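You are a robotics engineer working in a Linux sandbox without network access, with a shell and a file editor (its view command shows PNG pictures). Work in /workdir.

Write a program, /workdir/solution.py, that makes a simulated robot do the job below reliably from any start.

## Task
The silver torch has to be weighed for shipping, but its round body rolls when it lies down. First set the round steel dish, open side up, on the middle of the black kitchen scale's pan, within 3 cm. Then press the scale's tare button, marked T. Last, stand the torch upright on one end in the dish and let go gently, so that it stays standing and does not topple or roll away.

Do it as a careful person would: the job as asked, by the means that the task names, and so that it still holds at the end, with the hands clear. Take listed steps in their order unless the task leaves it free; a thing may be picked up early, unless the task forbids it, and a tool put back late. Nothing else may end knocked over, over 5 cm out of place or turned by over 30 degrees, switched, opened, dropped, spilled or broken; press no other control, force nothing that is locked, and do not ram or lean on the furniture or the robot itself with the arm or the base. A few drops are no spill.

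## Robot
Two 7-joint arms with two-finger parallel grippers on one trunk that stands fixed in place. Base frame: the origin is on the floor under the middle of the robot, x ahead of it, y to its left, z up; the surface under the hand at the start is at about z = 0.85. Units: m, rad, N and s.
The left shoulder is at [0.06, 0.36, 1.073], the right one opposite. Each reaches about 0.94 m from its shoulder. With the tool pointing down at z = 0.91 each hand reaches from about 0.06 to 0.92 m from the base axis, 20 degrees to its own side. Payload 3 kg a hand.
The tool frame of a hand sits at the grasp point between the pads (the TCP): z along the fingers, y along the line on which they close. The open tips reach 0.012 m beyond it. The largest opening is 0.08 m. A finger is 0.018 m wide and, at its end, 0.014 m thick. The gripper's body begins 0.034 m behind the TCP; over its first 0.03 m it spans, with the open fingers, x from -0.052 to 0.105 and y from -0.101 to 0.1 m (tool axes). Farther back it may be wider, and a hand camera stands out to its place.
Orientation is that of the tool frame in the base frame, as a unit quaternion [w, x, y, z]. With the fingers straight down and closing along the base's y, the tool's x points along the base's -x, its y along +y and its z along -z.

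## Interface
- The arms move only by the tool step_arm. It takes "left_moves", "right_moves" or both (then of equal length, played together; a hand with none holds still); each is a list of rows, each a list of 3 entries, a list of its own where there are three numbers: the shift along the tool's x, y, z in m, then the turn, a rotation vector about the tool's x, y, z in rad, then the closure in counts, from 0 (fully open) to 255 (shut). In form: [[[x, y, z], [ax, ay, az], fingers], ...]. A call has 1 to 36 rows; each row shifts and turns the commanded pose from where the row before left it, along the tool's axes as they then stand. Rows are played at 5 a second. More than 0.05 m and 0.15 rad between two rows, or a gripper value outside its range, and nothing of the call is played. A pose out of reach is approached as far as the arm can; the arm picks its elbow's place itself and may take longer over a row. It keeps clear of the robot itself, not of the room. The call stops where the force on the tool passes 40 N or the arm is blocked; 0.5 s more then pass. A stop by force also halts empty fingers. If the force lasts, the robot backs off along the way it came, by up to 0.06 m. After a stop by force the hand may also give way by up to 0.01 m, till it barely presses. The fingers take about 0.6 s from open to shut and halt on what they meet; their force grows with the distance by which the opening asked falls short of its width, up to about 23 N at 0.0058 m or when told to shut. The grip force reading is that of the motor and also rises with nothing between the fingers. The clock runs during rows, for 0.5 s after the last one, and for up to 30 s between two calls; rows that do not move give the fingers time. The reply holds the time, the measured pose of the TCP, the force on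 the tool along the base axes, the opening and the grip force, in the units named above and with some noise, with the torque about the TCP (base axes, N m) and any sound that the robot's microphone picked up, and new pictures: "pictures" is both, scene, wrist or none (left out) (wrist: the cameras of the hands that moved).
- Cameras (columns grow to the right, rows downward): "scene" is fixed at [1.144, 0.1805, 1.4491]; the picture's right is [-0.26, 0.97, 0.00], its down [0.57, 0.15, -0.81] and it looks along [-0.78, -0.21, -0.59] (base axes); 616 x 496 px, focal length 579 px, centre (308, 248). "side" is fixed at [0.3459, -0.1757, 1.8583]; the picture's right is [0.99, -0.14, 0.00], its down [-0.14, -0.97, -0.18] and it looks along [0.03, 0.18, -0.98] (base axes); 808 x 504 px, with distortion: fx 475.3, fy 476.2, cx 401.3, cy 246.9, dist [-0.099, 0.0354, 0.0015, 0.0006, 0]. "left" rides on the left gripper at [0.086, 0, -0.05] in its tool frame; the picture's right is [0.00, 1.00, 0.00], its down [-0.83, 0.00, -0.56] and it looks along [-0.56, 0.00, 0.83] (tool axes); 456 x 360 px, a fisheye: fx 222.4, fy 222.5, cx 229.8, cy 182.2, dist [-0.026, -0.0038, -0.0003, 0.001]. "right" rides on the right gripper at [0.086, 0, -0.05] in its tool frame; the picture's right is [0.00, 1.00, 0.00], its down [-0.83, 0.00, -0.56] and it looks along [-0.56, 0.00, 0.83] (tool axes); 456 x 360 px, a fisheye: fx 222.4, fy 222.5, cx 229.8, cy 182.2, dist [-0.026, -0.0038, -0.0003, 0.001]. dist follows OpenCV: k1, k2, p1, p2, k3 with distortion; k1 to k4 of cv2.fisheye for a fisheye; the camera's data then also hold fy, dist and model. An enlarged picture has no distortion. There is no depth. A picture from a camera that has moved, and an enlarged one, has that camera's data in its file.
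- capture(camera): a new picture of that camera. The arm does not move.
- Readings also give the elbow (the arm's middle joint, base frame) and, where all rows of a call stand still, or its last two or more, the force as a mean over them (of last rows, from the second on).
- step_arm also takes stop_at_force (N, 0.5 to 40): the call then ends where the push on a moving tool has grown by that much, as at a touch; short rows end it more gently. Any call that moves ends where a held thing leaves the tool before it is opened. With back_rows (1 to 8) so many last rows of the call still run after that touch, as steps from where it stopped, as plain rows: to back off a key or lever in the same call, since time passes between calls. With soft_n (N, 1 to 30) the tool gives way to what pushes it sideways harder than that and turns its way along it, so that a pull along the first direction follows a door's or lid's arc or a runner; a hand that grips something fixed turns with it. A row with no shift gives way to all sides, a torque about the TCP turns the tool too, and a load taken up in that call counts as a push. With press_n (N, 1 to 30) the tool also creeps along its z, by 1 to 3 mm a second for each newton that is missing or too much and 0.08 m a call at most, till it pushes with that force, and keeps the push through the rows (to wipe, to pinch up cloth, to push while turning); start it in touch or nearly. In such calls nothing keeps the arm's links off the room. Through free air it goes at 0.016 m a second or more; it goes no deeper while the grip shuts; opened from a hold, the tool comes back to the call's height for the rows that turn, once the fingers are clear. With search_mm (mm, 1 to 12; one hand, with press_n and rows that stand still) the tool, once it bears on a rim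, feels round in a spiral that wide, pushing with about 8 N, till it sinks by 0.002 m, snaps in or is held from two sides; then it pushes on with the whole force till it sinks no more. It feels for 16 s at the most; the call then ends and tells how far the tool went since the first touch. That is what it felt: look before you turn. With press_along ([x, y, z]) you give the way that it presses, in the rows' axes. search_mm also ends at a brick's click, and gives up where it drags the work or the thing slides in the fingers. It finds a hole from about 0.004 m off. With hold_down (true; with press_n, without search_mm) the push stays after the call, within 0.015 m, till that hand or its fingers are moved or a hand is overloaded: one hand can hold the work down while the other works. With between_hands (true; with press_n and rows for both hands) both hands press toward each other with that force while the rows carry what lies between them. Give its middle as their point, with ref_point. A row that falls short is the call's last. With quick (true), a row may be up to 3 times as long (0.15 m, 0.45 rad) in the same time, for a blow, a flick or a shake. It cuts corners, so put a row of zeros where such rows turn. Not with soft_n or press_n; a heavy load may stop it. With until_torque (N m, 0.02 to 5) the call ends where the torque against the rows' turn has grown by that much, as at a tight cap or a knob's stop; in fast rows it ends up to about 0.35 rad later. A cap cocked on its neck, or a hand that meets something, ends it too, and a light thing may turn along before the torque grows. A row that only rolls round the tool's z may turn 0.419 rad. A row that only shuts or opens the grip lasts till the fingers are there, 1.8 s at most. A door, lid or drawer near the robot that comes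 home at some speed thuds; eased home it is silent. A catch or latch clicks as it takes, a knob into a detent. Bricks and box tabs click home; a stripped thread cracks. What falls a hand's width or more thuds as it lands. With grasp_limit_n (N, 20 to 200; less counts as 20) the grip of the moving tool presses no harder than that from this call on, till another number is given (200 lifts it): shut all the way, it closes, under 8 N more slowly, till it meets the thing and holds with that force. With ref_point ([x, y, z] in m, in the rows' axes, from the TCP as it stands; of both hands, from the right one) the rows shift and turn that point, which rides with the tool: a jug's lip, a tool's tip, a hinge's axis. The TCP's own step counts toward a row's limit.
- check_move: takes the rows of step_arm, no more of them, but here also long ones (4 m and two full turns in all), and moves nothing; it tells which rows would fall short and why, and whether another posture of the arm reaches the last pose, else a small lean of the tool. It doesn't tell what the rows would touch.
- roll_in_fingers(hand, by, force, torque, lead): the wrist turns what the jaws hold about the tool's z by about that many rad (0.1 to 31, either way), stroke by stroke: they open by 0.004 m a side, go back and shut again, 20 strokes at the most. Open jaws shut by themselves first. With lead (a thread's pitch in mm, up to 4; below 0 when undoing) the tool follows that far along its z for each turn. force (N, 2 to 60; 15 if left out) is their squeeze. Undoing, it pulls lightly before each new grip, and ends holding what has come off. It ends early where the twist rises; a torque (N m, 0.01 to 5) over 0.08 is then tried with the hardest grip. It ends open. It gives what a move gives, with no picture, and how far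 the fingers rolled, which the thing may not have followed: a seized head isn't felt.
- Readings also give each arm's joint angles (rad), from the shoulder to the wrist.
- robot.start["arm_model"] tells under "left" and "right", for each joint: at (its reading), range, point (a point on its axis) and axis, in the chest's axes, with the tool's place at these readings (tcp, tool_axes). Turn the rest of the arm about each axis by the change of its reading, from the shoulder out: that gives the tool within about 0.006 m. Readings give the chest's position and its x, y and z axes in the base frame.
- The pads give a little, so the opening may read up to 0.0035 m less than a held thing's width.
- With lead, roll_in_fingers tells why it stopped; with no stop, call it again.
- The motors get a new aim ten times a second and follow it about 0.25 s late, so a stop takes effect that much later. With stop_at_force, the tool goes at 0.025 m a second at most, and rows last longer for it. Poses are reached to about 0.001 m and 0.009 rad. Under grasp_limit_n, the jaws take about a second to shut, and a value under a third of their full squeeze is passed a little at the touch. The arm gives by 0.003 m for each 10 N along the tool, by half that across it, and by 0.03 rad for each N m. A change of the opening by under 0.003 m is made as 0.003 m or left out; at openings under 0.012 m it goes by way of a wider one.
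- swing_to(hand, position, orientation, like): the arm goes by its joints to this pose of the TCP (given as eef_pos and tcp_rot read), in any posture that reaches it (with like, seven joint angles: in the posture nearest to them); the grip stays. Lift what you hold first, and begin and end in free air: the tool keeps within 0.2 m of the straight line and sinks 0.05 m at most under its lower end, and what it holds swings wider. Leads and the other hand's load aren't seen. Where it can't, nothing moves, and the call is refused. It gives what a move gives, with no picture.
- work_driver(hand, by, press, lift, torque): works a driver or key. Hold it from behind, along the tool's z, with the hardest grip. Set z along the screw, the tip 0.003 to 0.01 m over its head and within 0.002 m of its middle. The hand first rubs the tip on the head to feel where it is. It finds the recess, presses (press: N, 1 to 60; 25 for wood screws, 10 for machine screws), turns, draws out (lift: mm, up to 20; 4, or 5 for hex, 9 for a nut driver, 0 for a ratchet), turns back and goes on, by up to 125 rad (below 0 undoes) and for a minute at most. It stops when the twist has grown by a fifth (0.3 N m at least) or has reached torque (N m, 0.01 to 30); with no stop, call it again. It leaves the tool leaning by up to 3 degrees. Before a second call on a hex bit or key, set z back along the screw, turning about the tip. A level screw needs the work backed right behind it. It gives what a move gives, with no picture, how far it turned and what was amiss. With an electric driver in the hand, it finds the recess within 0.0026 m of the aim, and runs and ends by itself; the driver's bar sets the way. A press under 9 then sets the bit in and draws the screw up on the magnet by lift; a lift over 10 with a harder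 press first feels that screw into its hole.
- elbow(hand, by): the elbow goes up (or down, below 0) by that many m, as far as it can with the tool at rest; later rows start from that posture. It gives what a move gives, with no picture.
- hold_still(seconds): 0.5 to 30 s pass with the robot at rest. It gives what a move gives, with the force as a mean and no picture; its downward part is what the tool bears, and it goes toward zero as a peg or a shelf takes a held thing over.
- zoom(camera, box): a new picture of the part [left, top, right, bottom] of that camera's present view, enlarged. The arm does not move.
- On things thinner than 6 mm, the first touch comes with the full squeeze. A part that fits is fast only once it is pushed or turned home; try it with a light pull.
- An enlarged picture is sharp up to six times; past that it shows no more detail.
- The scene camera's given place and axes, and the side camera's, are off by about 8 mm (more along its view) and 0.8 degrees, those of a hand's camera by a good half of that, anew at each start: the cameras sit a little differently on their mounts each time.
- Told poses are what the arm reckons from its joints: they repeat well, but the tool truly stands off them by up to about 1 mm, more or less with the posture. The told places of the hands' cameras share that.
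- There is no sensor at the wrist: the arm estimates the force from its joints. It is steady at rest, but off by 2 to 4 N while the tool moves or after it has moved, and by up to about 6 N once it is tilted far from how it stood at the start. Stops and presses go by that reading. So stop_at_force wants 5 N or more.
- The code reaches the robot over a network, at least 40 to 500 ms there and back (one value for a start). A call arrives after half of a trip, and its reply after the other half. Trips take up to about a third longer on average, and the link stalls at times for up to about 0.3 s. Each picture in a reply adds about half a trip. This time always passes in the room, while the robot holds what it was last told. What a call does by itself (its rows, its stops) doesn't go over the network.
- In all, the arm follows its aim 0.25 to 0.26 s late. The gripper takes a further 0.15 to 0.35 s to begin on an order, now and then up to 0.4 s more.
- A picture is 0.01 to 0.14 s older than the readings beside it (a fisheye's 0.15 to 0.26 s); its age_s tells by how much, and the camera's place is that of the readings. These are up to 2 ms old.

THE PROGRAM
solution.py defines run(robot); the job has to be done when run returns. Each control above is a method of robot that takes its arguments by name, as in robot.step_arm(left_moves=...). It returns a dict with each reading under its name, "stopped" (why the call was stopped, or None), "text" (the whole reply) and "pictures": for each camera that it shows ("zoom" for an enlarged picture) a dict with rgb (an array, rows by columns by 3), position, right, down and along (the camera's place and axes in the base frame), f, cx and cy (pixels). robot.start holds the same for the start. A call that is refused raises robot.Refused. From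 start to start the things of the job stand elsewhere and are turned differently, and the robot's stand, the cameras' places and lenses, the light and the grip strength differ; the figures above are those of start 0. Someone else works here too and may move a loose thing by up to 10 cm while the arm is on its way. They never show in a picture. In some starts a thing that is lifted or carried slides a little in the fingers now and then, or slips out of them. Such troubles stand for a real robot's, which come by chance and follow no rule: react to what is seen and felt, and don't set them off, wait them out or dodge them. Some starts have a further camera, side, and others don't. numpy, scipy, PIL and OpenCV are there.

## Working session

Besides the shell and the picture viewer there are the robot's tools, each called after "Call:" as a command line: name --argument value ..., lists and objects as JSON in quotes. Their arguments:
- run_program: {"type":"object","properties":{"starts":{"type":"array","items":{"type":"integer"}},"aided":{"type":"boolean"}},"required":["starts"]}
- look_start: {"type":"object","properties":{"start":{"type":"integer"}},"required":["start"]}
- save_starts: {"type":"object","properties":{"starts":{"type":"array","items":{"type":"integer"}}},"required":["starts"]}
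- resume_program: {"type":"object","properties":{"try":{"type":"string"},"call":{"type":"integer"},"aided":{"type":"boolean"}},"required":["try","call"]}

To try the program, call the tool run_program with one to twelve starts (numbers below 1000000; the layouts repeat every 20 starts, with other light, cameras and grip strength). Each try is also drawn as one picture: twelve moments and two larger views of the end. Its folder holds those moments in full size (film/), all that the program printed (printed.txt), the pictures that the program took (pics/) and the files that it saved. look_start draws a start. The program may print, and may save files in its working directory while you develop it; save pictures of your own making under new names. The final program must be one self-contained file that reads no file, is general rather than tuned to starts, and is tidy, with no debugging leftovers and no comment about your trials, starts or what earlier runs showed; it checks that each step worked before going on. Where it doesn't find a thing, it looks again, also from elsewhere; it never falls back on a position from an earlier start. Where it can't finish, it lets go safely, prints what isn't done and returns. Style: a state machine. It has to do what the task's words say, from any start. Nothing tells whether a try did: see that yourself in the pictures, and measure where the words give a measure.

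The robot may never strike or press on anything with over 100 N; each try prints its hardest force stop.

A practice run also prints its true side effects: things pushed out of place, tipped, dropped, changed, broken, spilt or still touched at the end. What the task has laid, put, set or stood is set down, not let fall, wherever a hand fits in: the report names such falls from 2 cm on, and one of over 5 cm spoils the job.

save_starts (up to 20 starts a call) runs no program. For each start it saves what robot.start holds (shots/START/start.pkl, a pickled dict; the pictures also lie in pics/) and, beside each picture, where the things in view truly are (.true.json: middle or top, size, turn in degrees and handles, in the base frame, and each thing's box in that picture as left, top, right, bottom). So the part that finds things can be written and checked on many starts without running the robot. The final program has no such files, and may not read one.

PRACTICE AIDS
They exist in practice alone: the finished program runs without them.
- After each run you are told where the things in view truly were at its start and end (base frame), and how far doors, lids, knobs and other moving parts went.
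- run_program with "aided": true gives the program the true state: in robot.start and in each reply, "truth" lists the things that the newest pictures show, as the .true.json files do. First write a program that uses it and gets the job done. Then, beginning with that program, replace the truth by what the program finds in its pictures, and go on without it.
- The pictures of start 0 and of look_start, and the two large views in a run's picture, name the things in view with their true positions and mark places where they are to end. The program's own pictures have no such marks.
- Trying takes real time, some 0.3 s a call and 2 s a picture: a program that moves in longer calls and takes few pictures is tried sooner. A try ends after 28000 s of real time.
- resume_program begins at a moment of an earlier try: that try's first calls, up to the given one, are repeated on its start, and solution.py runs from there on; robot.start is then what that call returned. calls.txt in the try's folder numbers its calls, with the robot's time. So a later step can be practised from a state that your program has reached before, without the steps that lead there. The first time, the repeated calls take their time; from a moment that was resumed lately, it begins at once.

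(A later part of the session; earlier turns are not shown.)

```bash
cd /workdir; cat dev/src/a_base.py dev/src/c_arm.py dev/src/d_hand.py
```

```text
"""Set the steel dish on the kitchen scale, tare the scale, and stand the torch in the dish.

The things are found by fitting their outlines to the edges in the pictures. Arm moves are
rehearsed on a model of the arm against a map of what stands on the table. A state machine
(class Job) runs the steps, checks each one, and looks again when a thing has moved or slipped.

A pose is a 4 x 4 matrix in the base frame; most functions also take stacks of poses.
"""
import collections
import itertools

import cv2
import numpy as np
from scipy import ndimage
from scipy.spatial.transform import Rotation

TABLE = 0.85                              # height of the table top
AREA = ((0.16, 1.0), (-0.68, 0.68))       # x and y range in which things are sought
CELL = 0.01                               # step of the grids over that area
CRUISE = TABLE + 0.3                      # height at which empty hands travel


class Trouble(Exception):
    """A step did not go as planned."""


class Slip(Trouble):
    """The load has left the fingers."""


# ---------------------------------------------------------------------------- poses

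def pose(position=(0, 0, 0), turn=(0, 0, 0)):
    position, turn = np.broadcast_arrays(np.array(position, float), np.array(turn, float))
    result = np.tile(np.eye(4), position.shape[:-1] + (1, 1))
    result[..., :3, :3] = Rotation.from_rotvec(turn.reshape(-1, 3).copy()).as_matrix().reshape(
        turn.shape + (3,))
    result[..., :3, 3] = position
    return result


def shift(x=0.0, y=0.0, z=0.0):
    return pose(np.stack(np.broadcast_arrays(x, y, z), -1))


def turn(x=0.0, y=0.0, z=0.0):
    return pose(turn=np.stack(np.broadcast_arrays(x, y, z), -1))


def rotvec(poses):
    matrices = poses[..., :3, :3]
    return Rotation.from_matrix(matrices.reshape(-1, 3, 3)).as_rotvec().reshape(matrices.shape[:-1])


def place_of(poses):
    return poses[..., :3, 3]


def apply(poses, points):
    return points @ np.swapaxes(poses[..., :3, :3], -1, -2) + poses[..., None, :3, 3]


def placed(poses, balls):
    """Balls (x, y, z, radius) carried along by poses."""
    centres = apply(poses, balls[:, :3])
    return np.concatenate([centres, np.broadcast_to(balls[:, 3:], centres[..., :1].shape)], -1)


def at_height(poses, z):
    return shift(z=z - poses[..., 2, 3]) @ poses


def distance(a, b):
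    """Distance between two poses as seen from above."""
    return float(np.linalg.norm((place_of(a) - place_of(b))[:2]))


def near_to(a, b, length, angle):
    """Whether two poses differ by less than a length and an angle."""
    step = inverse(a) @ b
    return np.linalg.norm(place_of(step)) < length and np.linalg.norm(rotvec(step)) < angle


def heading(vector):
    return float(np.arctan2(vector[1], vector[0]))


def lean(of):
    """Angle between a pose's z axis and the vertical."""
    return float(np.arccos(np.clip(of[2, 2], -1, 1)))


def between(a, b, count):
    """count poses in even steps from a (left out) to b, along a new first axis."""
    a, b = np.broadcast_arrays(a, b)
    share = (np.arange(1, count + 1) / count).reshape((-1,) + (1,) * (a.ndim - 1))
    steps = a @ pose(turn=share * rotvec(inverse(a) @ b))
    steps[..., :3, 3] = place_of(a) + share * (place_of(b) - place_of(a))
    return steps


def divided(start, goals, stride, angle):
    """The path from start through the goals, in steps of no more than a length and an angle."""
    path = [start]
    for goal in goals:
        step = inverse(path[-1]) @ goal
        count = np.linalg.norm([place_of(step) / stride, rotvec(step) / angle], axis=1).max()
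        path += list(between(path[-1], goal, int(count) + 1))
    return path


inverse = np.linalg.inv
DOWN = turn(y=np.pi)                      # fingers straight down, camera towards the robot
HOVER, CLOSE = shift(z=-0.11), shift(z=-0.045)    # from a grip back to where the hand looks at it


# ---------------------------------------------------------------------------- the things
# An outline is a set of edge points with their tangents and contrasts. Seen from outside, it runs
# anticlockwise; a contrast of 1 says that it is brighter outside, -1 darker, and 0 says nothing.
# Besides its outline and its measures, a thing has:
#   SURE              the match from which on it counts as seen
#   DEPTH             how far to either side of an edge the contrast is read
#   METAL             points that have to look like bright metal
#   BALLS             its bulk, as rows of x, y, z and radius
#   RESTING, PROPPED  its attitudes on a flat top, and on the edge of something
#   HELD_WIDTH        the range of the opening while the fingers hold it
#   SLIPS, PLAY       its large and its small moves between the fingers, in the tool frame

def circle(radius, z, angles):
    """Points and tangents on a circle round the z axis."""
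    cos, sin = np.cos(angles), np.sin(angles)
    return (np.stack([radius * cos, radius * sin, z + 0 * cos], -1),
            np.stack([-sin, cos, 0 * cos], -1))


def polyline(corners, step, margin=0.0):
    """Points and tangents along straight lines, keeping a margin from the corners."""
    points, tangents = [], []
    for a, b in itertools.pairwise(np.array(corners, float)):
        length = np.linalg.norm(b - a)
        for along in np.arange(margin + step / 2, length - margin, step):
            points.append(a + (b - a) * along / length)
            tangents.append((b - a) / length)
    return np.array(points), np.array(tangents)


def rectangle(x, y, z):
    return [(x[i], y[j], z) for i, j in ((0, 0), (1, 0), (1, 1), (0, 1), (0, 0))]


def joined(*parts):
    """An outline from parts of the form (points, tangents, contrast)."""
    points, tangents, contrasts = zip(*parts)
    members = np.repeat(np.eye(len(parts)), [part.shape[-2] for part in points], axis=0)
    return np.concatenate(points, -2), np.concatenate(tangents, -2), members @ contrasts, members


def sight_radius(points, eyes, z):
    """How far from the z axis the lines from points to eyes pass the height z."""
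    sight = eyes[:, None] - points
    passing = points + sight * (z - points[..., 2:]) / np.maximum(sight[..., 2:], 1e-3)
    return np.linalg.norm(passing[..., :2], axis=-1)


class Dish:
    """Origin in the middle of its foot, z up."""
    NAME, DEPTH, SURE = "dish", 0.003, 0.42
    RIM, HEIGHT, FLOOR_RADIUS, FLOOR = 0.074, 0.042, 0.063, 0.014
    WALL_SLOPE = np.radians(18)
    HELD_WIDTH = (0.001, 0.012)
    ROUND = np.linspace(0, 2 * np.pi, 36, endpoint=False)
    EDGES = joined((*circle(RIM, HEIGHT, ROUND), 0), (*circle(FLOOR_RADIUS, FLOOR, ROUND), -1))
    BALLS = np.array([(*point, 0.021) for point in circle(0.055, 0.021, ROUND[::3])[0]])
    METAL = circle(0.035, FLOOR, ROUND[::6])[0]
    RESTING = pose()[None]
    PROPPED = turn(z=ROUND[::3]) @ shift(z=0.012) @ turn(y=0.2)

    @classmethod
    def outline(cls, eyes):
        """The outline as seen from each of the eyes (in the own frame), and which points show."""
        points = cls.EDGES[0]
        clear = sight_radius(points, eyes, cls.HEIGHT) < cls.RIM - 0.004
        return *cls.EDGES, clear | (points[:, 2] == cls.HEIGHT)


class HeldDish(Dish):
    """The dish in the fingers, where it may mirror anything: only its edges count."""
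    METAL, SURE = None, 0.5
    EDGES = joined((*circle(Dish.RIM, Dish.HEIGHT, Dish.ROUND), 0),
                   (*circle(Dish.FLOOR_RADIUS, Dish.FLOOR, Dish.ROUND), 0))
    PLAY = (0.006, 0.002, 0.004, 0.03, 0.12, 0.02)
    SLIPS = np.concatenate(turn(y=np.arange(-0.6, 0.61, 0.05)[:, None])
                           @ shift(z=np.arange(-0.008, 0.025, 0.002)))


class Scale:
    """Origin on the table under the middle of the pan, x away from the display."""
    NAME, DEPTH, SURE = "scale", 0.002, 0.5
    TOP = 0.018
    BODY = ((-0.128, 0.092), (-0.085, 0.085))
    DISPLAY = ((-0.1165, -0.0915), (-0.0305, 0.0305))
    BUTTON = (-0.104, -0.056, 0.021)
    EDGES = joined((*polyline(rectangle(*BODY, TOP), 0.014, 0.02), 1),
                   (*polyline(rectangle(*DISPLAY, TOP), 0.005, 0.002), -1))
    METAL = None
    BALLS = np.array([(x, y, 0, 0.04) for x in np.linspace(-0.095, 0.06, 5)
                      for y in (-0.05, 0, 0.05)])
    RESTING = turn(z=np.radians(np.arange(0, 360, 8)))
    PROPPED = None

    @classmethod
    def gap(cls, place, points):
        """How far points lie outside the scale's body."""
        low, high = np.transpose([*cls.BODY, (-1, cls.TOP)])
        local = apply(inverse(place), points)
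        beyond = np.maximum(low - local, local - high)
        return np.linalg.norm(np.maximum(beyond, 0), axis=-1) + np.minimum(beyond.max(-1), 0)

    @classmethod
    def outline(cls, eyes):
        return *cls.EDGES, True


class CoveredScale(Scale):
    """The scale with something lying on its display: only its sides and its ends count."""
    POINTS, TANGENTS = polyline(rectangle(*Scale.BODY, Scale.TOP), 0.014, 0.02)
    SIDES = abs(TANGENTS[:, 0]) > 0.5
    EDGES = joined((POINTS[SIDES], TANGENTS[SIDES], 1), (POINTS[~SIDES], TANGENTS[~SIDES], 1))


class Torch:
    """Origin in the middle of its axis, z from the wide head to the tail."""
    NAME, DEPTH, SURE = "torch", 0.0, 0.4
    HALF, HEAD, BARREL = 0.082, 0.0217, 0.0147
    HELD_WIDTH = (0.022, 0.036)
    PLAY = (0.002, 0.001, 0.005, 0.01, 0.04, 0)
    SLIPS = turn(y=np.arange(-0.3, 0.31, 0.05))
    UPRIGHT = 0.4                         # it cannot stand with more lean than this
    STATIONS = np.linspace(-0.078, 0.078, 18)
    RADII = np.interp(STATIONS, (-0.046, -0.021), (HEAD, BARREL))
    SLOPES = np.gradient(RADII, STATIONS)
    GROOVES = (-0.0655, -0.0585, -0.0515)
    BALLS = np.column_stack([0 * RADII, 0 * RADII, STATIONS, RADII])[1::3]
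    METAL = np.delete(circle(0.5 * RADII, STATIONS, 2.4 * np.arange(18))[0], (1, 2, 3, 7, 8), 0)
    LYING = shift(z=0.019) @ turn(y=np.radians(92.3))     # on head and tail, the tail towards x
    STANDING = shift(z=HALF)
    RESTING = np.array([*turn(z=Dish.ROUND) @ LYING, STANDING])
    TILTS = np.array([-0.42, -0.28, -0.14, 0.14, 0.28, 0.42])
    PROPPED = np.concatenate(turn(z=Dish.ROUND[:, None]) @ shift(z=0.018 + HALF * abs(TILTS))
                             @ turn(y=np.pi / 2 + TILTS))

    @classmethod
    def outline(cls, eyes):
        facing = np.arctan2(eyes[:, 1:2], eyes[:, :1])
        away = np.hypot(eyes[:, 1:2], eyes[:, :1]) + 1e-6
        graze = np.arccos(np.clip((cls.RADII + cls.SLOPES * (eyes[:, 2:] - cls.STATIONS)) / away,
                                  -1, 1))
        parts = []
        for side in (1, -1):
            points = circle(cls.RADII, cls.STATIONS, facing + side * graze)[0]
            tangents = circle(cls.SLOPES, 1.0, facing + side * graze)[0]
            parts += [(points[:, span], tangents[:, span], 0) for span in np.s_[:7, 7:]]
        arc = facing + np.linspace(-0.9, 0.9, 7)
        parts.append((*circle(cls.HEAD, np.repeat(cls.GROOVES, 5), np.tile(arc[:, 1:-1], 3)), 0))
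        for end, radius in ((-cls.HALF, cls.HEAD), (cls.HALF, cls.BARREL)):
            face_seen = eyes[:, 2:] / end > 1
            parts.append((*circle(radius - 0.001, end, arc + np.pi * face_seen), 0))
        return *joined(*parts), True


class HeldTorch:
    """The torch across the fingers, which their camera sees nearly end-on; in the torch's frame."""
    NAME, DEPTH, METAL, SURE = "torch", 0.0, None, 0.5
    PLAY = (0.003, 0.001, 0, 0, 0.03, 0.01)
    SLIPS = np.concatenate(turn(y=np.arange(-0.4, 0.8, 0.025)[:, None])
                           @ shift(x=np.arange(-0.03, 0.009, 0.002)))
    CAP = 0.014
    ARC = np.linspace(-1.5, 1.5, 24)
    STATIONS, SIDES = np.repeat(np.linspace(0.035, 0.078, 10), 2), np.tile((1, -1), 10)

    @classmethod
    def outline(cls, eyes):
        """The cap on the tail, the barrel's sides, and as much of the head as shows beside them."""
        facing = np.arctan2(eyes[:, 1:2], eyes[:, :1])
        graze = np.arccos(np.minimum(Torch.BARREL / np.hypot(eyes[:, 1:2], eyes[:, :1]), 1))
        barrel = circle(Torch.BARREL, cls.STATIONS, facing + cls.SIDES * graze)[0]
        points, tangents = np.concatenate([circle(cls.CAP, Torch.HALF, facing + Dish.ROUND),
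                                           (barrel, np.broadcast_to((0, 0, 1), barrel.shape)),
                                           circle(Torch.HEAD, -0.046, facing + cls.ARC)], 2)
        shown = (points[..., 2] > 0) | (sight_radius(points, eyes, Torch.HALF) > Torch.BARREL)
        return *joined((points, tangents, 0)), shown


class Fingers:
    """The open fingers as their own hand's camera sees them, in the tool frame."""
    DEPTH, METAL = 0.0, None
    BACK = ((9, 68, -32), (9, 68.5, -21.5), (9, 55.5, -5.5), (9, 55.5, 10), (9, 40, 10))    # mm
    PAD = ((9, 50.8, 10), (9, 50.8, -5.5), (-9, 50, -5.5))
    FRONT = ((-9, 42, -5.5), (-9, 50, -5.5), (-9, 57, -20.5))
    EDGES = joined(*[(*polyline(np.multiply(line, (1, side, 1)) / 1000, 0.002), dark * side)
                     for line, dark in ((BACK, 0), (PAD, -1), (FRONT, 0)) for side in (1, -1)])

    @classmethod
    def outline(cls, eyes):
        return *cls.EDGES, True


def spun_like(thing, place, other):
    """A round thing looks the same however it is spun about its axis: spin it to match other."""
    if thing is Scale:
        return place
    if thing is Torch and lean(place) > Torch.UPRIGHT:
        other = Torch.LYING
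    return place @ turn(z=heading((inverse(place) @ other)[:3, 0]))


def is_propped(thing, place):
    """Whether a pose is both tilted and raised, as when the thing lies on something's edge."""
    rest = min(thing.RESTING, key=lambda rest: abs(lean(rest) - lean(place)))
    return abs(lean(rest) - lean(place)) > 0.06 and place[2, 3] > TABLE + rest[2, 3] + 0.006


# ---------------------------------------------------------------------------- the arms

class ArmModel:
    """Kinematics of one arm, and its shape as balls (x, y, z, radius)."""
    HAND = np.array([(0, y, z, radius) for y in np.linspace(-0.078, 0.078, 7)
                     for z, radius in ((-0.056, 0.023), (-0.08, 0.028))]
                    + [(0.086, 0, -0.054, 0.022), (0.05, 0, -0.085, 0.018),
                       (-0.036, 0, -0.052, 0.021), (0, 0, -0.13, 0.047), (0, 0.06, -0.125, 0.03),
                       (0, -0.06, -0.125, 0.03), (0, 0, -0.19, 0.05), (0, 0, -0.245, 0.05)])

    def __init__(self, start, side):
        model = start["arm_model"][side]
        chest = pose(start["chest position"], rotvec(np.transpose(start["chest axes"])))
        tool = pose(model["tcp"], rotvec(np.transpose(model["tool_axes"])))
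        self.sign = 1 if side == "left" else -1
        self.zero = np.array(model["at"])
        self.low, self.high = np.transpose(model["range"])
        self.tool = chest @ tool
        points = apply(chest, np.array(model["point"]))
        axes = np.array(model["axis"]) @ chest[:3, :3].T
        axes /= np.linalg.norm(axes, axis=1, keepdims=True)
        self.lines = np.stack([np.c_[points, np.ones(7)], np.c_[axes, np.zeros(7)]], 2)
        self.twists = np.zeros((7, 4, 4))
        self.twists[:, :3, :3] = np.cross(np.eye(3), axes[:, None])
        self.twists[:, :3, 3] = np.cross(points, axes)

    def forward(self, joints):
        """For rows of joint angles: the tool's poses, and a point and the axis of each joint."""
        angles = (joints - self.zero)[..., None, None]
        links = (np.eye(4) + np.sin(angles) * self.twists
                 + (1 - np.cos(angles)) * (self.twists @ self.twists))
        for j in range(1, 7):
            links[:, j] = links[:, j - 1] @ links[:, j]
        lines = links[..., :3, :] @ self.lines
        return links[:, 6] @ self.tool, lines[..., 0], lines[..., 1]

    def approach(self, joints, goals, rounds):
        """Move the joints as little as possible to the goals, as the robot's controller does."""
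        for _ in range(rounds):
            tool, points, axes = self.forward(joints)
            error = np.concatenate([place_of(goals) - place_of(tool),
                                    0.3 * rotvec(goals @ inverse(tool))], 1)
            rates = np.dstack([np.cross(axes, place_of(tool)[:, None] - points), 0.3 * axes])
            gram = rates.transpose(0, 2, 1) @ rates + 1e-4 * np.eye(6)
            step = (rates @ np.linalg.solve(gram, error[..., None]))[..., 0]
            step /= np.maximum(1, np.abs(step).max(1, keepdims=True) / 0.5)
            joints = np.clip(joints + step, self.low, self.high)
        return joints, np.linalg.norm(error, axis=1)

    @classmethod
    def hand_balls(cls, opening):
        """The hand with its fingers, in the tool frame."""
        fingers = [(0, side * (opening / 2 + y), z, radius) for side in (-1, 1)
                   for y, z, radius in ((0.016, -0.02, 0.013), (0.006, 0.002, 0.011))]
        return np.vstack([cls.HAND, fingers])

    def balls(self, joints, opening):
        """The whole arm, for rows of joint angles."""
        tool, points, axes = self.forward(joints)
        shoulder, elbow, wrist = points[:, 1], points[:, 3], points[:, 5]
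        back = axes[:, 4] * np.sign(np.sum(axes[:, 4] * (elbow - wrist), 1, keepdims=True))
        lobe = -self.sign * axes[:, 5]
        links = [(shoulder, 0.1), ((shoulder + points[:, 2]) / 2, 0.08), (points[:, 2], 0.085),
                 (elbow, 0.1), (wrist + 0.32 * back, 0.075), (wrist + 0.23 * back, 0.062),
                 (wrist + 0.15 * back + 0.06 * lobe, 0.045),
                 (wrist + 0.08 * back + 0.085 * lobe, 0.04),
                 (wrist + 0.08 * lobe, 0.052), (wrist, 0.058)]
        arm = np.stack([np.insert(centres, 3, radius, 1) for centres, radius in links], 1)
        return np.hstack([arm, placed(tool, self.hand_balls(opening))])


class Hand:
    """One arm with its gripper: its latest readings and its moves."""
    MOST_ROWS, TOLERANCE = 36, (0.012, 0.08)
    PARKING = (0.35, 0.5, 1.2)

    def __init__(self, robot, side):
        self.robot, self.side = robot, side
        self.model = ArmModel(robot.start, side)
        self.closure = 0
        self.trail = []                   # the poses passed since the fingers last moved
        self.mount = (0, np.eye(4))       # match and correction of the camera's mount
        self._note(robot.start)

    def _note(self, reply):
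        w, x, y, z = reply[f"{self.side}_tcp_rot"]
        attitude = Rotation.from_quat((x, y, z, w))
        self.pose = pose(reply[f"{self.side}_eef_pos"], attitude.as_rotvec())
        self.joints = np.array(reply[f"{self.side}_joint angles"])
        self.width = reply[f"{self.side}_width"]
        return reply

    def _rows(self, path):
        """The controller's rows that lead along a path, as arguments for the robot."""
        steps = inverse(np.array(path[:-1])) @ path[1:]
        rows = [[place_of(step).tolist(), rotvec(step).tolist(), self.closure] for step in steps]
        return {f"{self.side}_moves": rows}

    def _follow(self, goals, stride, **options):
        path = divided(self.pose, goals, stride, 0.14)
        self.trail += path
        for first in range(0, len(path) - 1, self.MOST_ROWS):
            part = path[first:first + self.MOST_ROWS + 1]
            reply = self._note(self.robot.step_arm(**self._rows(part), **options))
            if "left the tool" in (reply["stopped"] or ""):
                raise Slip("the load has slipped out of the fingers")
            if reply["stopped"] or not near_to(part[-1], self.pose, *self.TOLERANCE):
                break
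        return reply

    def can_reach(self, *goals):
        """Ask the controller whether the arm could go through the poses from where it is."""
        path = divided(self.pose, goals, 0.15, 0.6)[:self.MOST_ROWS + 1]
        return "fall short" not in self.robot.check_move(**self._rows(path))["text"]

    def _check_arrival(self, goal, reply):
        if reply["stopped"]:
            raise Trouble(reply["stopped"])
        if not near_to(goal, self.pose, *self.TOLERANCE):
            raise Trouble(f"the {self.side} hand fell short of its goal")

    def move(self, *goals, stride=0.04):
        """Go through the poses in straight lines."""
        self._check_arrival(goals[-1], self._follow(goals, stride))

    def ease_to(self, goal):
        """Go slowly down among the things; a touch just short of the goal counts as arrival."""
        reply = self._follow([goal @ CLOSE, goal], 0.005, stop_at_force=8)
        if reply["stopped"] and near_to(goal, self.pose, 0.005, 0.05):
            self.move(self.pose @ shift(z=-0.001))
        else:
            self._check_arrival(goal, reply)

    def swing(self, goal, joints):
        """Go to a high pose by the joints, to arrive in a chosen posture; if refused, straight."""
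        x, y, z, w = Rotation.from_rotvec(rotvec(goal)).as_quat().tolist()
        try:
            reply = self._note(self.robot.swing_to(hand=self.side, position=place_of(goal).tolist(),
                                                   orientation=[w, x, y, z], like=joints.tolist()))
        except self.robot.Refused:
            reply = self._follow([goal], 0.04)
        self._check_arrival(goal, reply)

    def touch_down(self, depth, stride, force=5):
        """Sink slowly till the hand or its load meets something; returns the robot's reply."""
        reply = self._follow([shift(z=-depth) @ self.pose], stride, stop_at_force=force)
        if "as much as was asked" not in (reply["stopped"] or ""):
            raise Trouble(reply["stopped"] or "nothing was felt where a touch was due")
        return reply

    def grip(self, opening):
        """Set the opening between the fingers; 0 squeezes what lies between them."""
        closure = int(round(255 * (1 - opening / 0.08)))
        if closure != self.closure:
            self.closure, self.trail = closure, []
            self._note(self.robot.step_arm(**self._rows([self.pose, self.pose])))

    def put_back(self):
        """Carry the load back the way that it came, and lower it till it touches."""
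        low = shift(z=0.02) @ self.trail[0]
        way = itertools.takewhile(lambda step: not near_to(step, self.pose, 0.03, 0.15), self.trail)
        self.move(*[step for step in way if step[2, 3] > low[2, 3]][::-1], low, stride=0.03)
        self.touch_down(0.06, 0.0015)

    def posture(self, goal):
        """Joint angles for a pose, like those that the arm had at first."""
        return self.model.approach(self.model.zero[None], goal[None], 20)[0][0]

    def withdraw(self):
        """Back out of whatever lies between the fingers, and rise above the things."""
        if self.pose[2, 3] < CRUISE - 0.1:
            self._follow([self.pose @ HOVER], 0.03)
        if self.pose[2, 3] < CRUISE - 0.01:
            self._follow([at_height(self.pose, CRUISE + 0.06)], 0.04)

    def go_to(self, goal):
        """Take the empty hand to a high pose, and open it."""
        self.withdraw()
        if np.abs(self.posture(goal) - self.joints).max() > 0.15:
            self.swing(goal, self.posture(goal))
        self.grip(0.08)

    def station(self, x, y, z):
        """A pose on the hand's own side of the robot."""
        return shift(x, y * self.model.sign, z) @ DOWN

    def parked_balls(self):
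        """The room that the other hand has to leave to this arm in its parking place."""
        balls = self.model.balls(self.posture(self.station(*self.PARKING))[None], 0.08)[0]
        base = [(*balls[0, :2], balls[0, 2] - depth, 0.125) for depth in (0, 0.08, 0.16)]
        return np.vstack([base, balls[[1, 3, 5, 9, 10, 22, 27]] + (0, 0, 0, 0.03)])

    def balls(self):
        return self.model.balls(self.joints[None], self.width)[0]
```

```bash
cd /workdir; cat dev/src/e_plan.py dev/src/f_sight.py; cat dev/stats.py
```

```text
# ---------------------------------------------------------------------------- planning
# A task takes a thing from start to goal. Its opening is that of the fingers round the thing, held
# is the outline by which the grip is checked, and leg is the longest way between two checks. Its
# family is a function that turns rows of numbers between -1 and 1 into the grips (the tool's pose
# in the thing's frame) and the ways (the thing's poses) of as many routes.

Task = collections.namedtuple("Task", "thing start goal opening held leg family")
Plan = collections.namedtuple("Plan", "cost hand joints grip way")

STRETCHED = 0.47                          # the elbow's angle at the arm's longest reach
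ACROSS = turn(y=-np.pi / 2) @ turn(x=np.pi)       # down on a lying torch, camera towards its tail
UPENDING_GRIP = shift(x=-0.001, z=0.015) @ ACROSS @ turn(y=-0.14)
WIDE, NARROW = 0.062, 0.042               # openings for the torch


def level_carry(start, goal, rise, numbers):
    """Ways that do not tilt a thing: up, round a detour and down from rise above the goal."""
    lift, detour, yaw = numbers
    height = max(start[2, 3] + 0.03, goal[2, 3] + rise) + 0.08 * np.maximum(lift, 0)
    a, b = place_of(start), place_of(goal)
    halfway, turned = turn(z=np.multiply.outer([0.5, 1], yaw)) @ pose(turn=rotvec(goal))
    middle = pose((a + b) / 2 + detour[:, None] * np.cross(b - a, (0, 0, 0.5))) @ halfway
    way = [at_height(step, height) for step in (start, middle, pose(b) @ turned)]
    return way + [shift(z=rise) @ pose(b) @ turned]


def dish_task(start, pan):
    """The dish is pinched by its sloping wall, anywhere round it and either way round."""
    goal = spun_like(Dish, pan, start)

    def family(numbers):
        where, flipped = numbers[:2]
        grips = (turn(z=np.pi * where) @ shift(y=0.066, z=0.031) @ turn(x=-Dish.WALL_SLOPE) @ DOWN
                 @ turn(z=np.pi * (flipped > 0)))
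        return grips, level_carry(start, goal, 0.025, numbers[2:5])
    return Task(Dish, start, goal, 0.04, HeldDish, 0.04, family)


def button_task(scale):
    """The button is pressed straight down with shut fingers, and the hand turned any way."""
    def family(numbers):
        return shift(*Scale.BUTTON) @ turn(z=np.pi * numbers[0]) @ shift(z=0.012) @ DOWN, []
    return Task(Scale, scale, None, 0.0, None, None, family)


def standing_task(start, spot):
    """A torch that stands on its head is taken from above by its tail."""
    goal = spun_like(Torch, spot @ Torch.STANDING, start)

    def family(numbers):
        grips = turn(z=np.pi * numbers[0]) @ shift(z=Torch.HALF - 0.018) @ DOWN
        return grips, level_carry(start, goal, 0.05, numbers[1:4])
    return Task(Torch, start, goal, WIDE, Torch, 0.12, family)


def upending_task(start, spot):
    """A lying torch is taken across its barrel, turned low over the table, and upended there."""
    goal = spot @ Torch.STANDING

    def family(numbers):
        lift, bearing, radius, facing, way_round = numbers[:5]
        height = start[2, 3] + 0.04 + 0.08 * np.maximum(lift, 0)
        bearing = heading(-place_of(goal)) + 1.2 * bearing
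        stage = pose(place_of(goal)) @ turn(z=bearing) @ shift(x=0.23 + 0.06 * radius)
        a, b = place_of(start), place_of(stage)
        tail, facing = heading(start[:3, 2]), 2.0 * facing
        swivel = (facing - tail) % (2 * np.pi) - 2 * np.pi * (way_round > 0)
        way = [at_height(start, height)]
        way += [at_height(pose(a + min(1.5 * share, 1) * (b - a)), height)
                @ turn(z=tail + share * swivel) @ turn(y=np.pi / 2) for share in (1 / 3, 2 / 3, 1)]
        above = shift(z=0.05) @ pose(place_of(goal)) @ turn(z=facing)
        upright = np.maximum(height + 0.09, above[:, 2, 3])
        way += [at_height(pose(b) @ turn(z=facing), upright), above]
        return np.tile(UPENDING_GRIP, (len(lift), 1, 1)), way
    return Task(Torch, start, goal, WIDE, HeldTorch, 0.12, family)


def freeing_task(start, spot):
    """A torch that lies hemmed in is taken wherever the hand fits, and laid down in the open."""
    goal = spot @ turn(z=heading(start[:3, 2])) @ Torch.LYING

    def family(numbers):
        along, flipped, pitch, roll = numbers[:4]
        along = (1 + along) * np.where(flipped > 0, 0.015, 0.035) - 0.01
        grips = (shift(z=along) @ turn(z=0.35 * roll) @ ACROSS @ turn(z=np.pi * (flipped > 0))
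                 @ turn(y=0.2 + 0.3 * pitch) @ shift(z=-0.004))
        return grips, level_carry(start, goal, 0.02, numbers[4:7])
    return Task(Torch, start, goal, NARROW, None, 0.12, family)


def excess(values, limit):
    """Cost of falling below a limit: 0 above it, 1 at zero, growing on below."""
    return (np.maximum(limit - values, 0) / limit) ** 2


def tool_route(task, grips, way):
    """The tool's poses: down to the thing, along its way to the goal, and away again."""
    taken = task.start @ grips
    route = [at_height(taken @ HOVER, CRUISE), taken @ HOVER, taken]
    if way:
        left = at_height(way[-1], task.goal[2, 3]) @ grips
        route += [*(step @ grips for step in way), left, left @ HOVER]
        route.append(at_height(route[-1], CRUISE))
    return route


def rehearse(hand, task, grips, way, posture, obstacles):
    """Play routes on the arm's model; returns their costs and the postures that they begin in."""
    model, route = hand.model, tool_route(task, grips, way)
    seeds = np.tile(model.zero, (len(grips), 1))
    seeds[:, [0, 2, 6]] += np.column_stack([posture[0], -posture[0], 3 * posture[1]])
    first = joints = model.approach(np.clip(seeds, model.low, model.high), route[0], 16)[0]

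    def crowding(balls, sharpness=2):
        gaps = obstacles.gaps(balls)
        return (excess(gaps, 0.025) + sharpness * np.minimum(excess(gaps, 0.005), 9)).sum(1)

    cost = 0.3 * np.abs(first - hand.joints).sum(1)
    for step in np.linspace(hand.joints, first, 5)[1:]:
        cost += crowding(model.balls(step, 0.08))
    for leg, (a, b) in enumerate(itertools.pairwise(route)):
        carrying = 2 <= leg < len(route) - 3
        for tool in between(a, b, 5):
            before, (joints, error) = joints, model.approach(joints, tool, 3)
            change = np.abs(joints - before)
            margins = np.minimum(joints - model.low, model.high - joints)
            cost += (1000 * np.maximum(error - 0.003, 0) + 0.2 * change.sum(1)
                     + (change.max(1) / 0.6) ** 4 + 3 * excess(margins, 0.2).sum(1)
                     + 2 * excess(joints[:, 3] - STRETCHED, 0.5)
                     + crowding(model.balls(joints, 0.02 if carrying else task.opening)))
            if carrying:
                held = tool @ inverse(grips)
                cost += (crowding(placed(held, task.thing.BALLS), 0) + 3 * (held[:, 2, 3] - TABLE)
                         + excess(obstacles.margins(place_of(held)), 0.12) @ (1, 0.5))
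    return cost, first


def best_plan(hand, task, obstacles, setbacks):
    """The cheapest route of a task: found by trying many, and then varying the best ones.

    With each setback the choice is swayed further by chance, so that a bad route is not repeated.
    """
    random = np.random.default_rng(setbacks)
    numbers = random.uniform(-1, 1, (9, 800))
    sway = min(setbacks, 4) * hand.model.sign * random.normal(size=len(numbers))
    for spread in (0.25, 0.15, 0.07, 0):
        grips, way = task.family(numbers[2:])
        cost, joints = rehearse(hand, task, grips, way, numbers[:2], obstacles)
        cost += sway @ numbers
        order = np.argsort(cost)
        varied = np.tile(numbers[:, order[:12]], 12)
        varied[:, 12:] += spread * random.normal(size=varied[:, 12:].shape)
        numbers = np.clip(varied, -1, 1)
    best = order[0]
    return Plan(cost[best], hand, joints[best], grips[best], [step[best] for step in way])


# ---------------------------------------------------------------------------- finding the things

class Sight:
    """Takes the pictures, and keeps the map and the places of the things."""
    FLAT = (0.005, 0.005, 0, 0, 0, 0.06)              # spreads for refine()
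    FREE = (0.005, 0.005, 0.006, 0.08, 0.08, 0.06)
    CERTAIN = 0.1                                     # so far over SURE, a match ends the search
    UNLIKELY = 0.07                                   # taken off the match of a propped-up pose

    def __init__(self, robot, hands):
        self.robot, self.hands = robot, hands
        self.room, self.places = Room(), {}
        self.anchors = {}                 # where things were last seen for certain, or let go
        for hand in hands:
            self.room.carve(self._wide_view(hand, robot.start["pictures"][hand.side]))

    def _arms(self):
        return np.vstack([hand.balls() for hand in self.hands])

    def _capture(self, camera):
        return self.robot.capture(camera=camera)["pictures"][camera]

    def _view(self, hand, picture):
        return View(picture, self._arms(), hand.pose @ hand.mount[1] @ inverse(hand.pose))

    def _wide_view(self, hand, picture):
        if hand.width > 0.079:
            hand.mount = best_of([hand.mount, mount_correction(picture, hand.pose)])
        return self._view(hand, picture)

    def look(self, hand):
        return self._wide_view(hand, self._capture(hand.side))

    def overview(self):
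        """The views of both hands, by hand. They and the scene camera's also improve the map."""
        views = {hand: self.look(hand) for hand in self.hands}
        for view in views.values():
            self.room.carve(view)
        self.room.carve(View(self._capture("scene"), self._arms()), doubt=0.02)
        return views

    def enlarge(self, views, points, radius):
        """An enlarged picture round some points, from the hand that sees them best."""
        point = points.mean(0)
        ring = point + circle(radius, 0, Dish.ROUND)[0]

        def merit(hand):
            view = views[hand]
            inner, outer = (view.sees(at, view.project(at)).mean() for at in (points, ring))
            return inner ** 3 * outer / np.linalg.norm(point - view.eye)

        hand = max(views, key=merit)
        view = views[hand]
        half = np.clip(radius * view.camera["f"] / np.linalg.norm(point - view.eye), 25, 150)
        centre = np.clip(view.project(point), half, np.array(view.rgb.shape[1::-1]) - half)
        box = [int(value) for value in (*(centre - half), *(centre + half))]
        return self._view(hand, self.robot.zoom(camera=hand.side, box=box)["pictures"]["zoom"])

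    def _spots(self, thing, near, radius):
        """Points on the table, scale or dish at which the thing might rest: round a pose or all."""
        grid = table_grid()
        if near is None:
            spots = grid[self.room.relief()[0]]
        else:
            spots = grid[np.linalg.norm(grid[..., :2] - place_of(near)[:2], axis=-1) < radius]
        if thing is not Scale:
            spots[Scale.gap(self.places[Scale], spots) < 0, 2] += Scale.TOP
        if thing is Torch:
            dish = place_of(self.places[Dish])
            inside = np.linalg.norm(spots[:, :2] - dish[:2], axis=1) < Dish.FLOOR_RADIUS
            spots[inside, 2] = dish[2] + Dish.FLOOR
        return pose(spots)

    def _best_fit(self, thing, view, near, radius):
        """The best match and pose of the thing round a pose: at rest, or else propped up."""
        views, spots = [view], self._spots(thing, near, radius)[:, None]
        score, place = search(thing, spots @ thing.RESTING, views, self.FLAT)[0]
        print("fit", thing.NAME, round(score, 2), np.round(place_of(place), 3), round(lean(place), 2)) #DEV
        if score < thing.SURE + self.CERTAIN and thing.PROPPED is not None:
            fits = [refine(thing, start, views, self.FREE) for start in (place, near)]
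            fits += search(thing, spots @ thing.PROPPED, views, self.FREE, 2)
            fits = [(fit[0] - self.UNLIKELY, fit[1]) for fit in fits if is_propped(thing, fit[1])]
            for f in fits: print("loose", thing.NAME, round(f[0], 2), np.round(place_of(f[1]), 3), round(lean(f[1]), 2)) #DEV
            score, place = best_of([(score, place), *fits])
        return score, spun_like(thing, place, near)

    def _recheck(self, shape, view, expected):
        """The fit where the thing is expected; the closer it is, the more it counts."""
        score, place = refine(shape, expected, [view], np.multiply(self.FLAT, 0.5))
        print("recheck", shape.NAME, round(score, 2), np.round(place_of(place) - place_of(expected), 3)) #DEV
        return score + self.CERTAIN * max(1 - (distance(place, expected) / 0.012) ** 2, 0), place

    def _certain(self, thing, fits):
        return best_of(fits)[0] > thing.SURE + self.CERTAIN

    def _accept(self, thing, fits, leeway=0.0):
        score, place = best_of(fits)
        if score < thing.SURE - leeway:
            raise Trouble(f"the {thing.NAME} was not found")
        self.places[thing] = place
        if self._certain(thing, fits):
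            self.anchors[thing] = place

    def _candidates(self, thing, views):
        """Where the thing was last, then the likeliest places round there, then anywhere."""
        known = [places[thing] for places in (self.anchors, self.places) if thing in places]
        yield from known
        for near, count in [(place, 2) for place in known[:1]] + [(None, 6)]:
            poses = self._spots(thing, near, 0.15)[:, None] @ thing.RESTING
            yield from (fit[1] for fit in search(thing, poses, views, self.FLAT, count, (3, 0.06)))

    def find(self, thing, views, leeway=0.0):
        """Search the table, and judge each candidate in an enlarged picture. views: by hand."""
        fits = []
        for place in self._candidates(thing, list(views.values())):
            enlarged = self.enlarge(views, apply(place, thing.BALLS[:, :3]), 0.14)
            fits.append(self._best_fit(thing, enlarged, place, 0.06))
            if place is self.anchors.get(thing) and not self._certain(thing, fits):
                shape = CoveredScale if thing is Scale else thing
                fits.append(self._recheck(shape, enlarged, place))
            if self._certain(thing, fits):
                break
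        first_sight = thing not in self.places
        self._accept(thing, fits, leeway)
        if first_sight:
            self.room.exempt(placed(self.places[thing], thing.BALLS))

    def track(self, thing, hand, radius):
        """See from close by where exactly the thing is now."""
        before = self.places[thing]

        def fits_in(view):
            return [self._best_fit(thing, view, before, radius), self._recheck(thing, view, before)]

        view = self.look(hand)
        fits = fits_in(view)
        if not self._certain(thing, fits):
            fits += fits_in(self.enlarge({hand: view}, place_of(before)[None], 0.09))
        self._accept(thing, fits)

    def display_shows_zero(self, views):
        """Whether the display reads "0 g": the weight of any of the things takes more digits."""
        scale = self.places[Scale]
        corners = apply(scale, np.array(rectangle(*Scale.DISPLAY, Scale.TOP)[1:]))
        return count_glyphs(self.enlarge(views, corners, 0.05), scale) == len("0g")

    def grip_on(self, shape, hand, grip):
        """The hand's grip on what it holds, which may have slid or swung in the fingers."""
        views, tools = [self.look(hand)], hand.pose @ shape.SLIPS
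        tool = tools[match(shape, tools @ inverse(grip), views, 0.0015).argmax()]
        score, seen = refine(shape, tool @ inverse(grip), views, shape.PLAY, tool)
        unmoved = match(shape, hand.pose @ inverse(grip), views)
        print("held", round(score, 2), round(float(unmoved), 2), place_of(inverse(hand.pose) @ seen).round(4), rotvec(inverse(hand.pose) @ seen @ grip).round(2)) #DEV
        if max(score, unmoved) < shape.SURE - self.CERTAIN:
            raise Trouble(f"it cannot be seen how the {shape.NAME} lies in the fingers")
        return inverse(seen) @ hand.pose if score > max(shape.SURE, unmoved + 0.1) else grip
import sys,re,glob,numpy as np,collections
S=collections.defaultdict(list)
for f in sorted(sum([glob.glob('/workdir/runs/%s*/detail.txt'%p) for p in sys.argv[1:]],[])):
    st=None; name=f.split('/')[-2][9:]; n=0
    for l in open(f):
        w=l.split()
        if len(w)<3: continue
        tag=name+w[0]
        if w[1]=='--': st=w[2]; n=0
        elif w[1] in('fit','loose'): n+=w[1]=='fit'; S[w[1],st+(str(n) if st=='close_in' else ''),w[2]].append((float(w[3]),tag))
        elif w[1]=='held': S['held',st].append((float(w[2]),tag))
        elif w[1]=='touch': S['touch dz',].append((float(w[2])*1000,tag)); S['touch lean',].append((float(w[3]),tag))
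        elif w[1]=='press': S['press',w[3]].append((float(w[2]),tag))
        elif w[1]=='glyphs': S['glyphs',w[2]].append((0,tag))
        elif w[1]=='plan': S['plan',].append((min(float(x) for x in re.findall(r'float64\((.*?)\)',l)),tag))
for k in sorted(S):
    v=sorted(S[k]); print(*k,'n=%d'%len(v),'low',' '.join('%g@%s'%x for x in v[:3]),'med %g'%v[len(v)//2][0],'max %g@%s'%v[-1])
```

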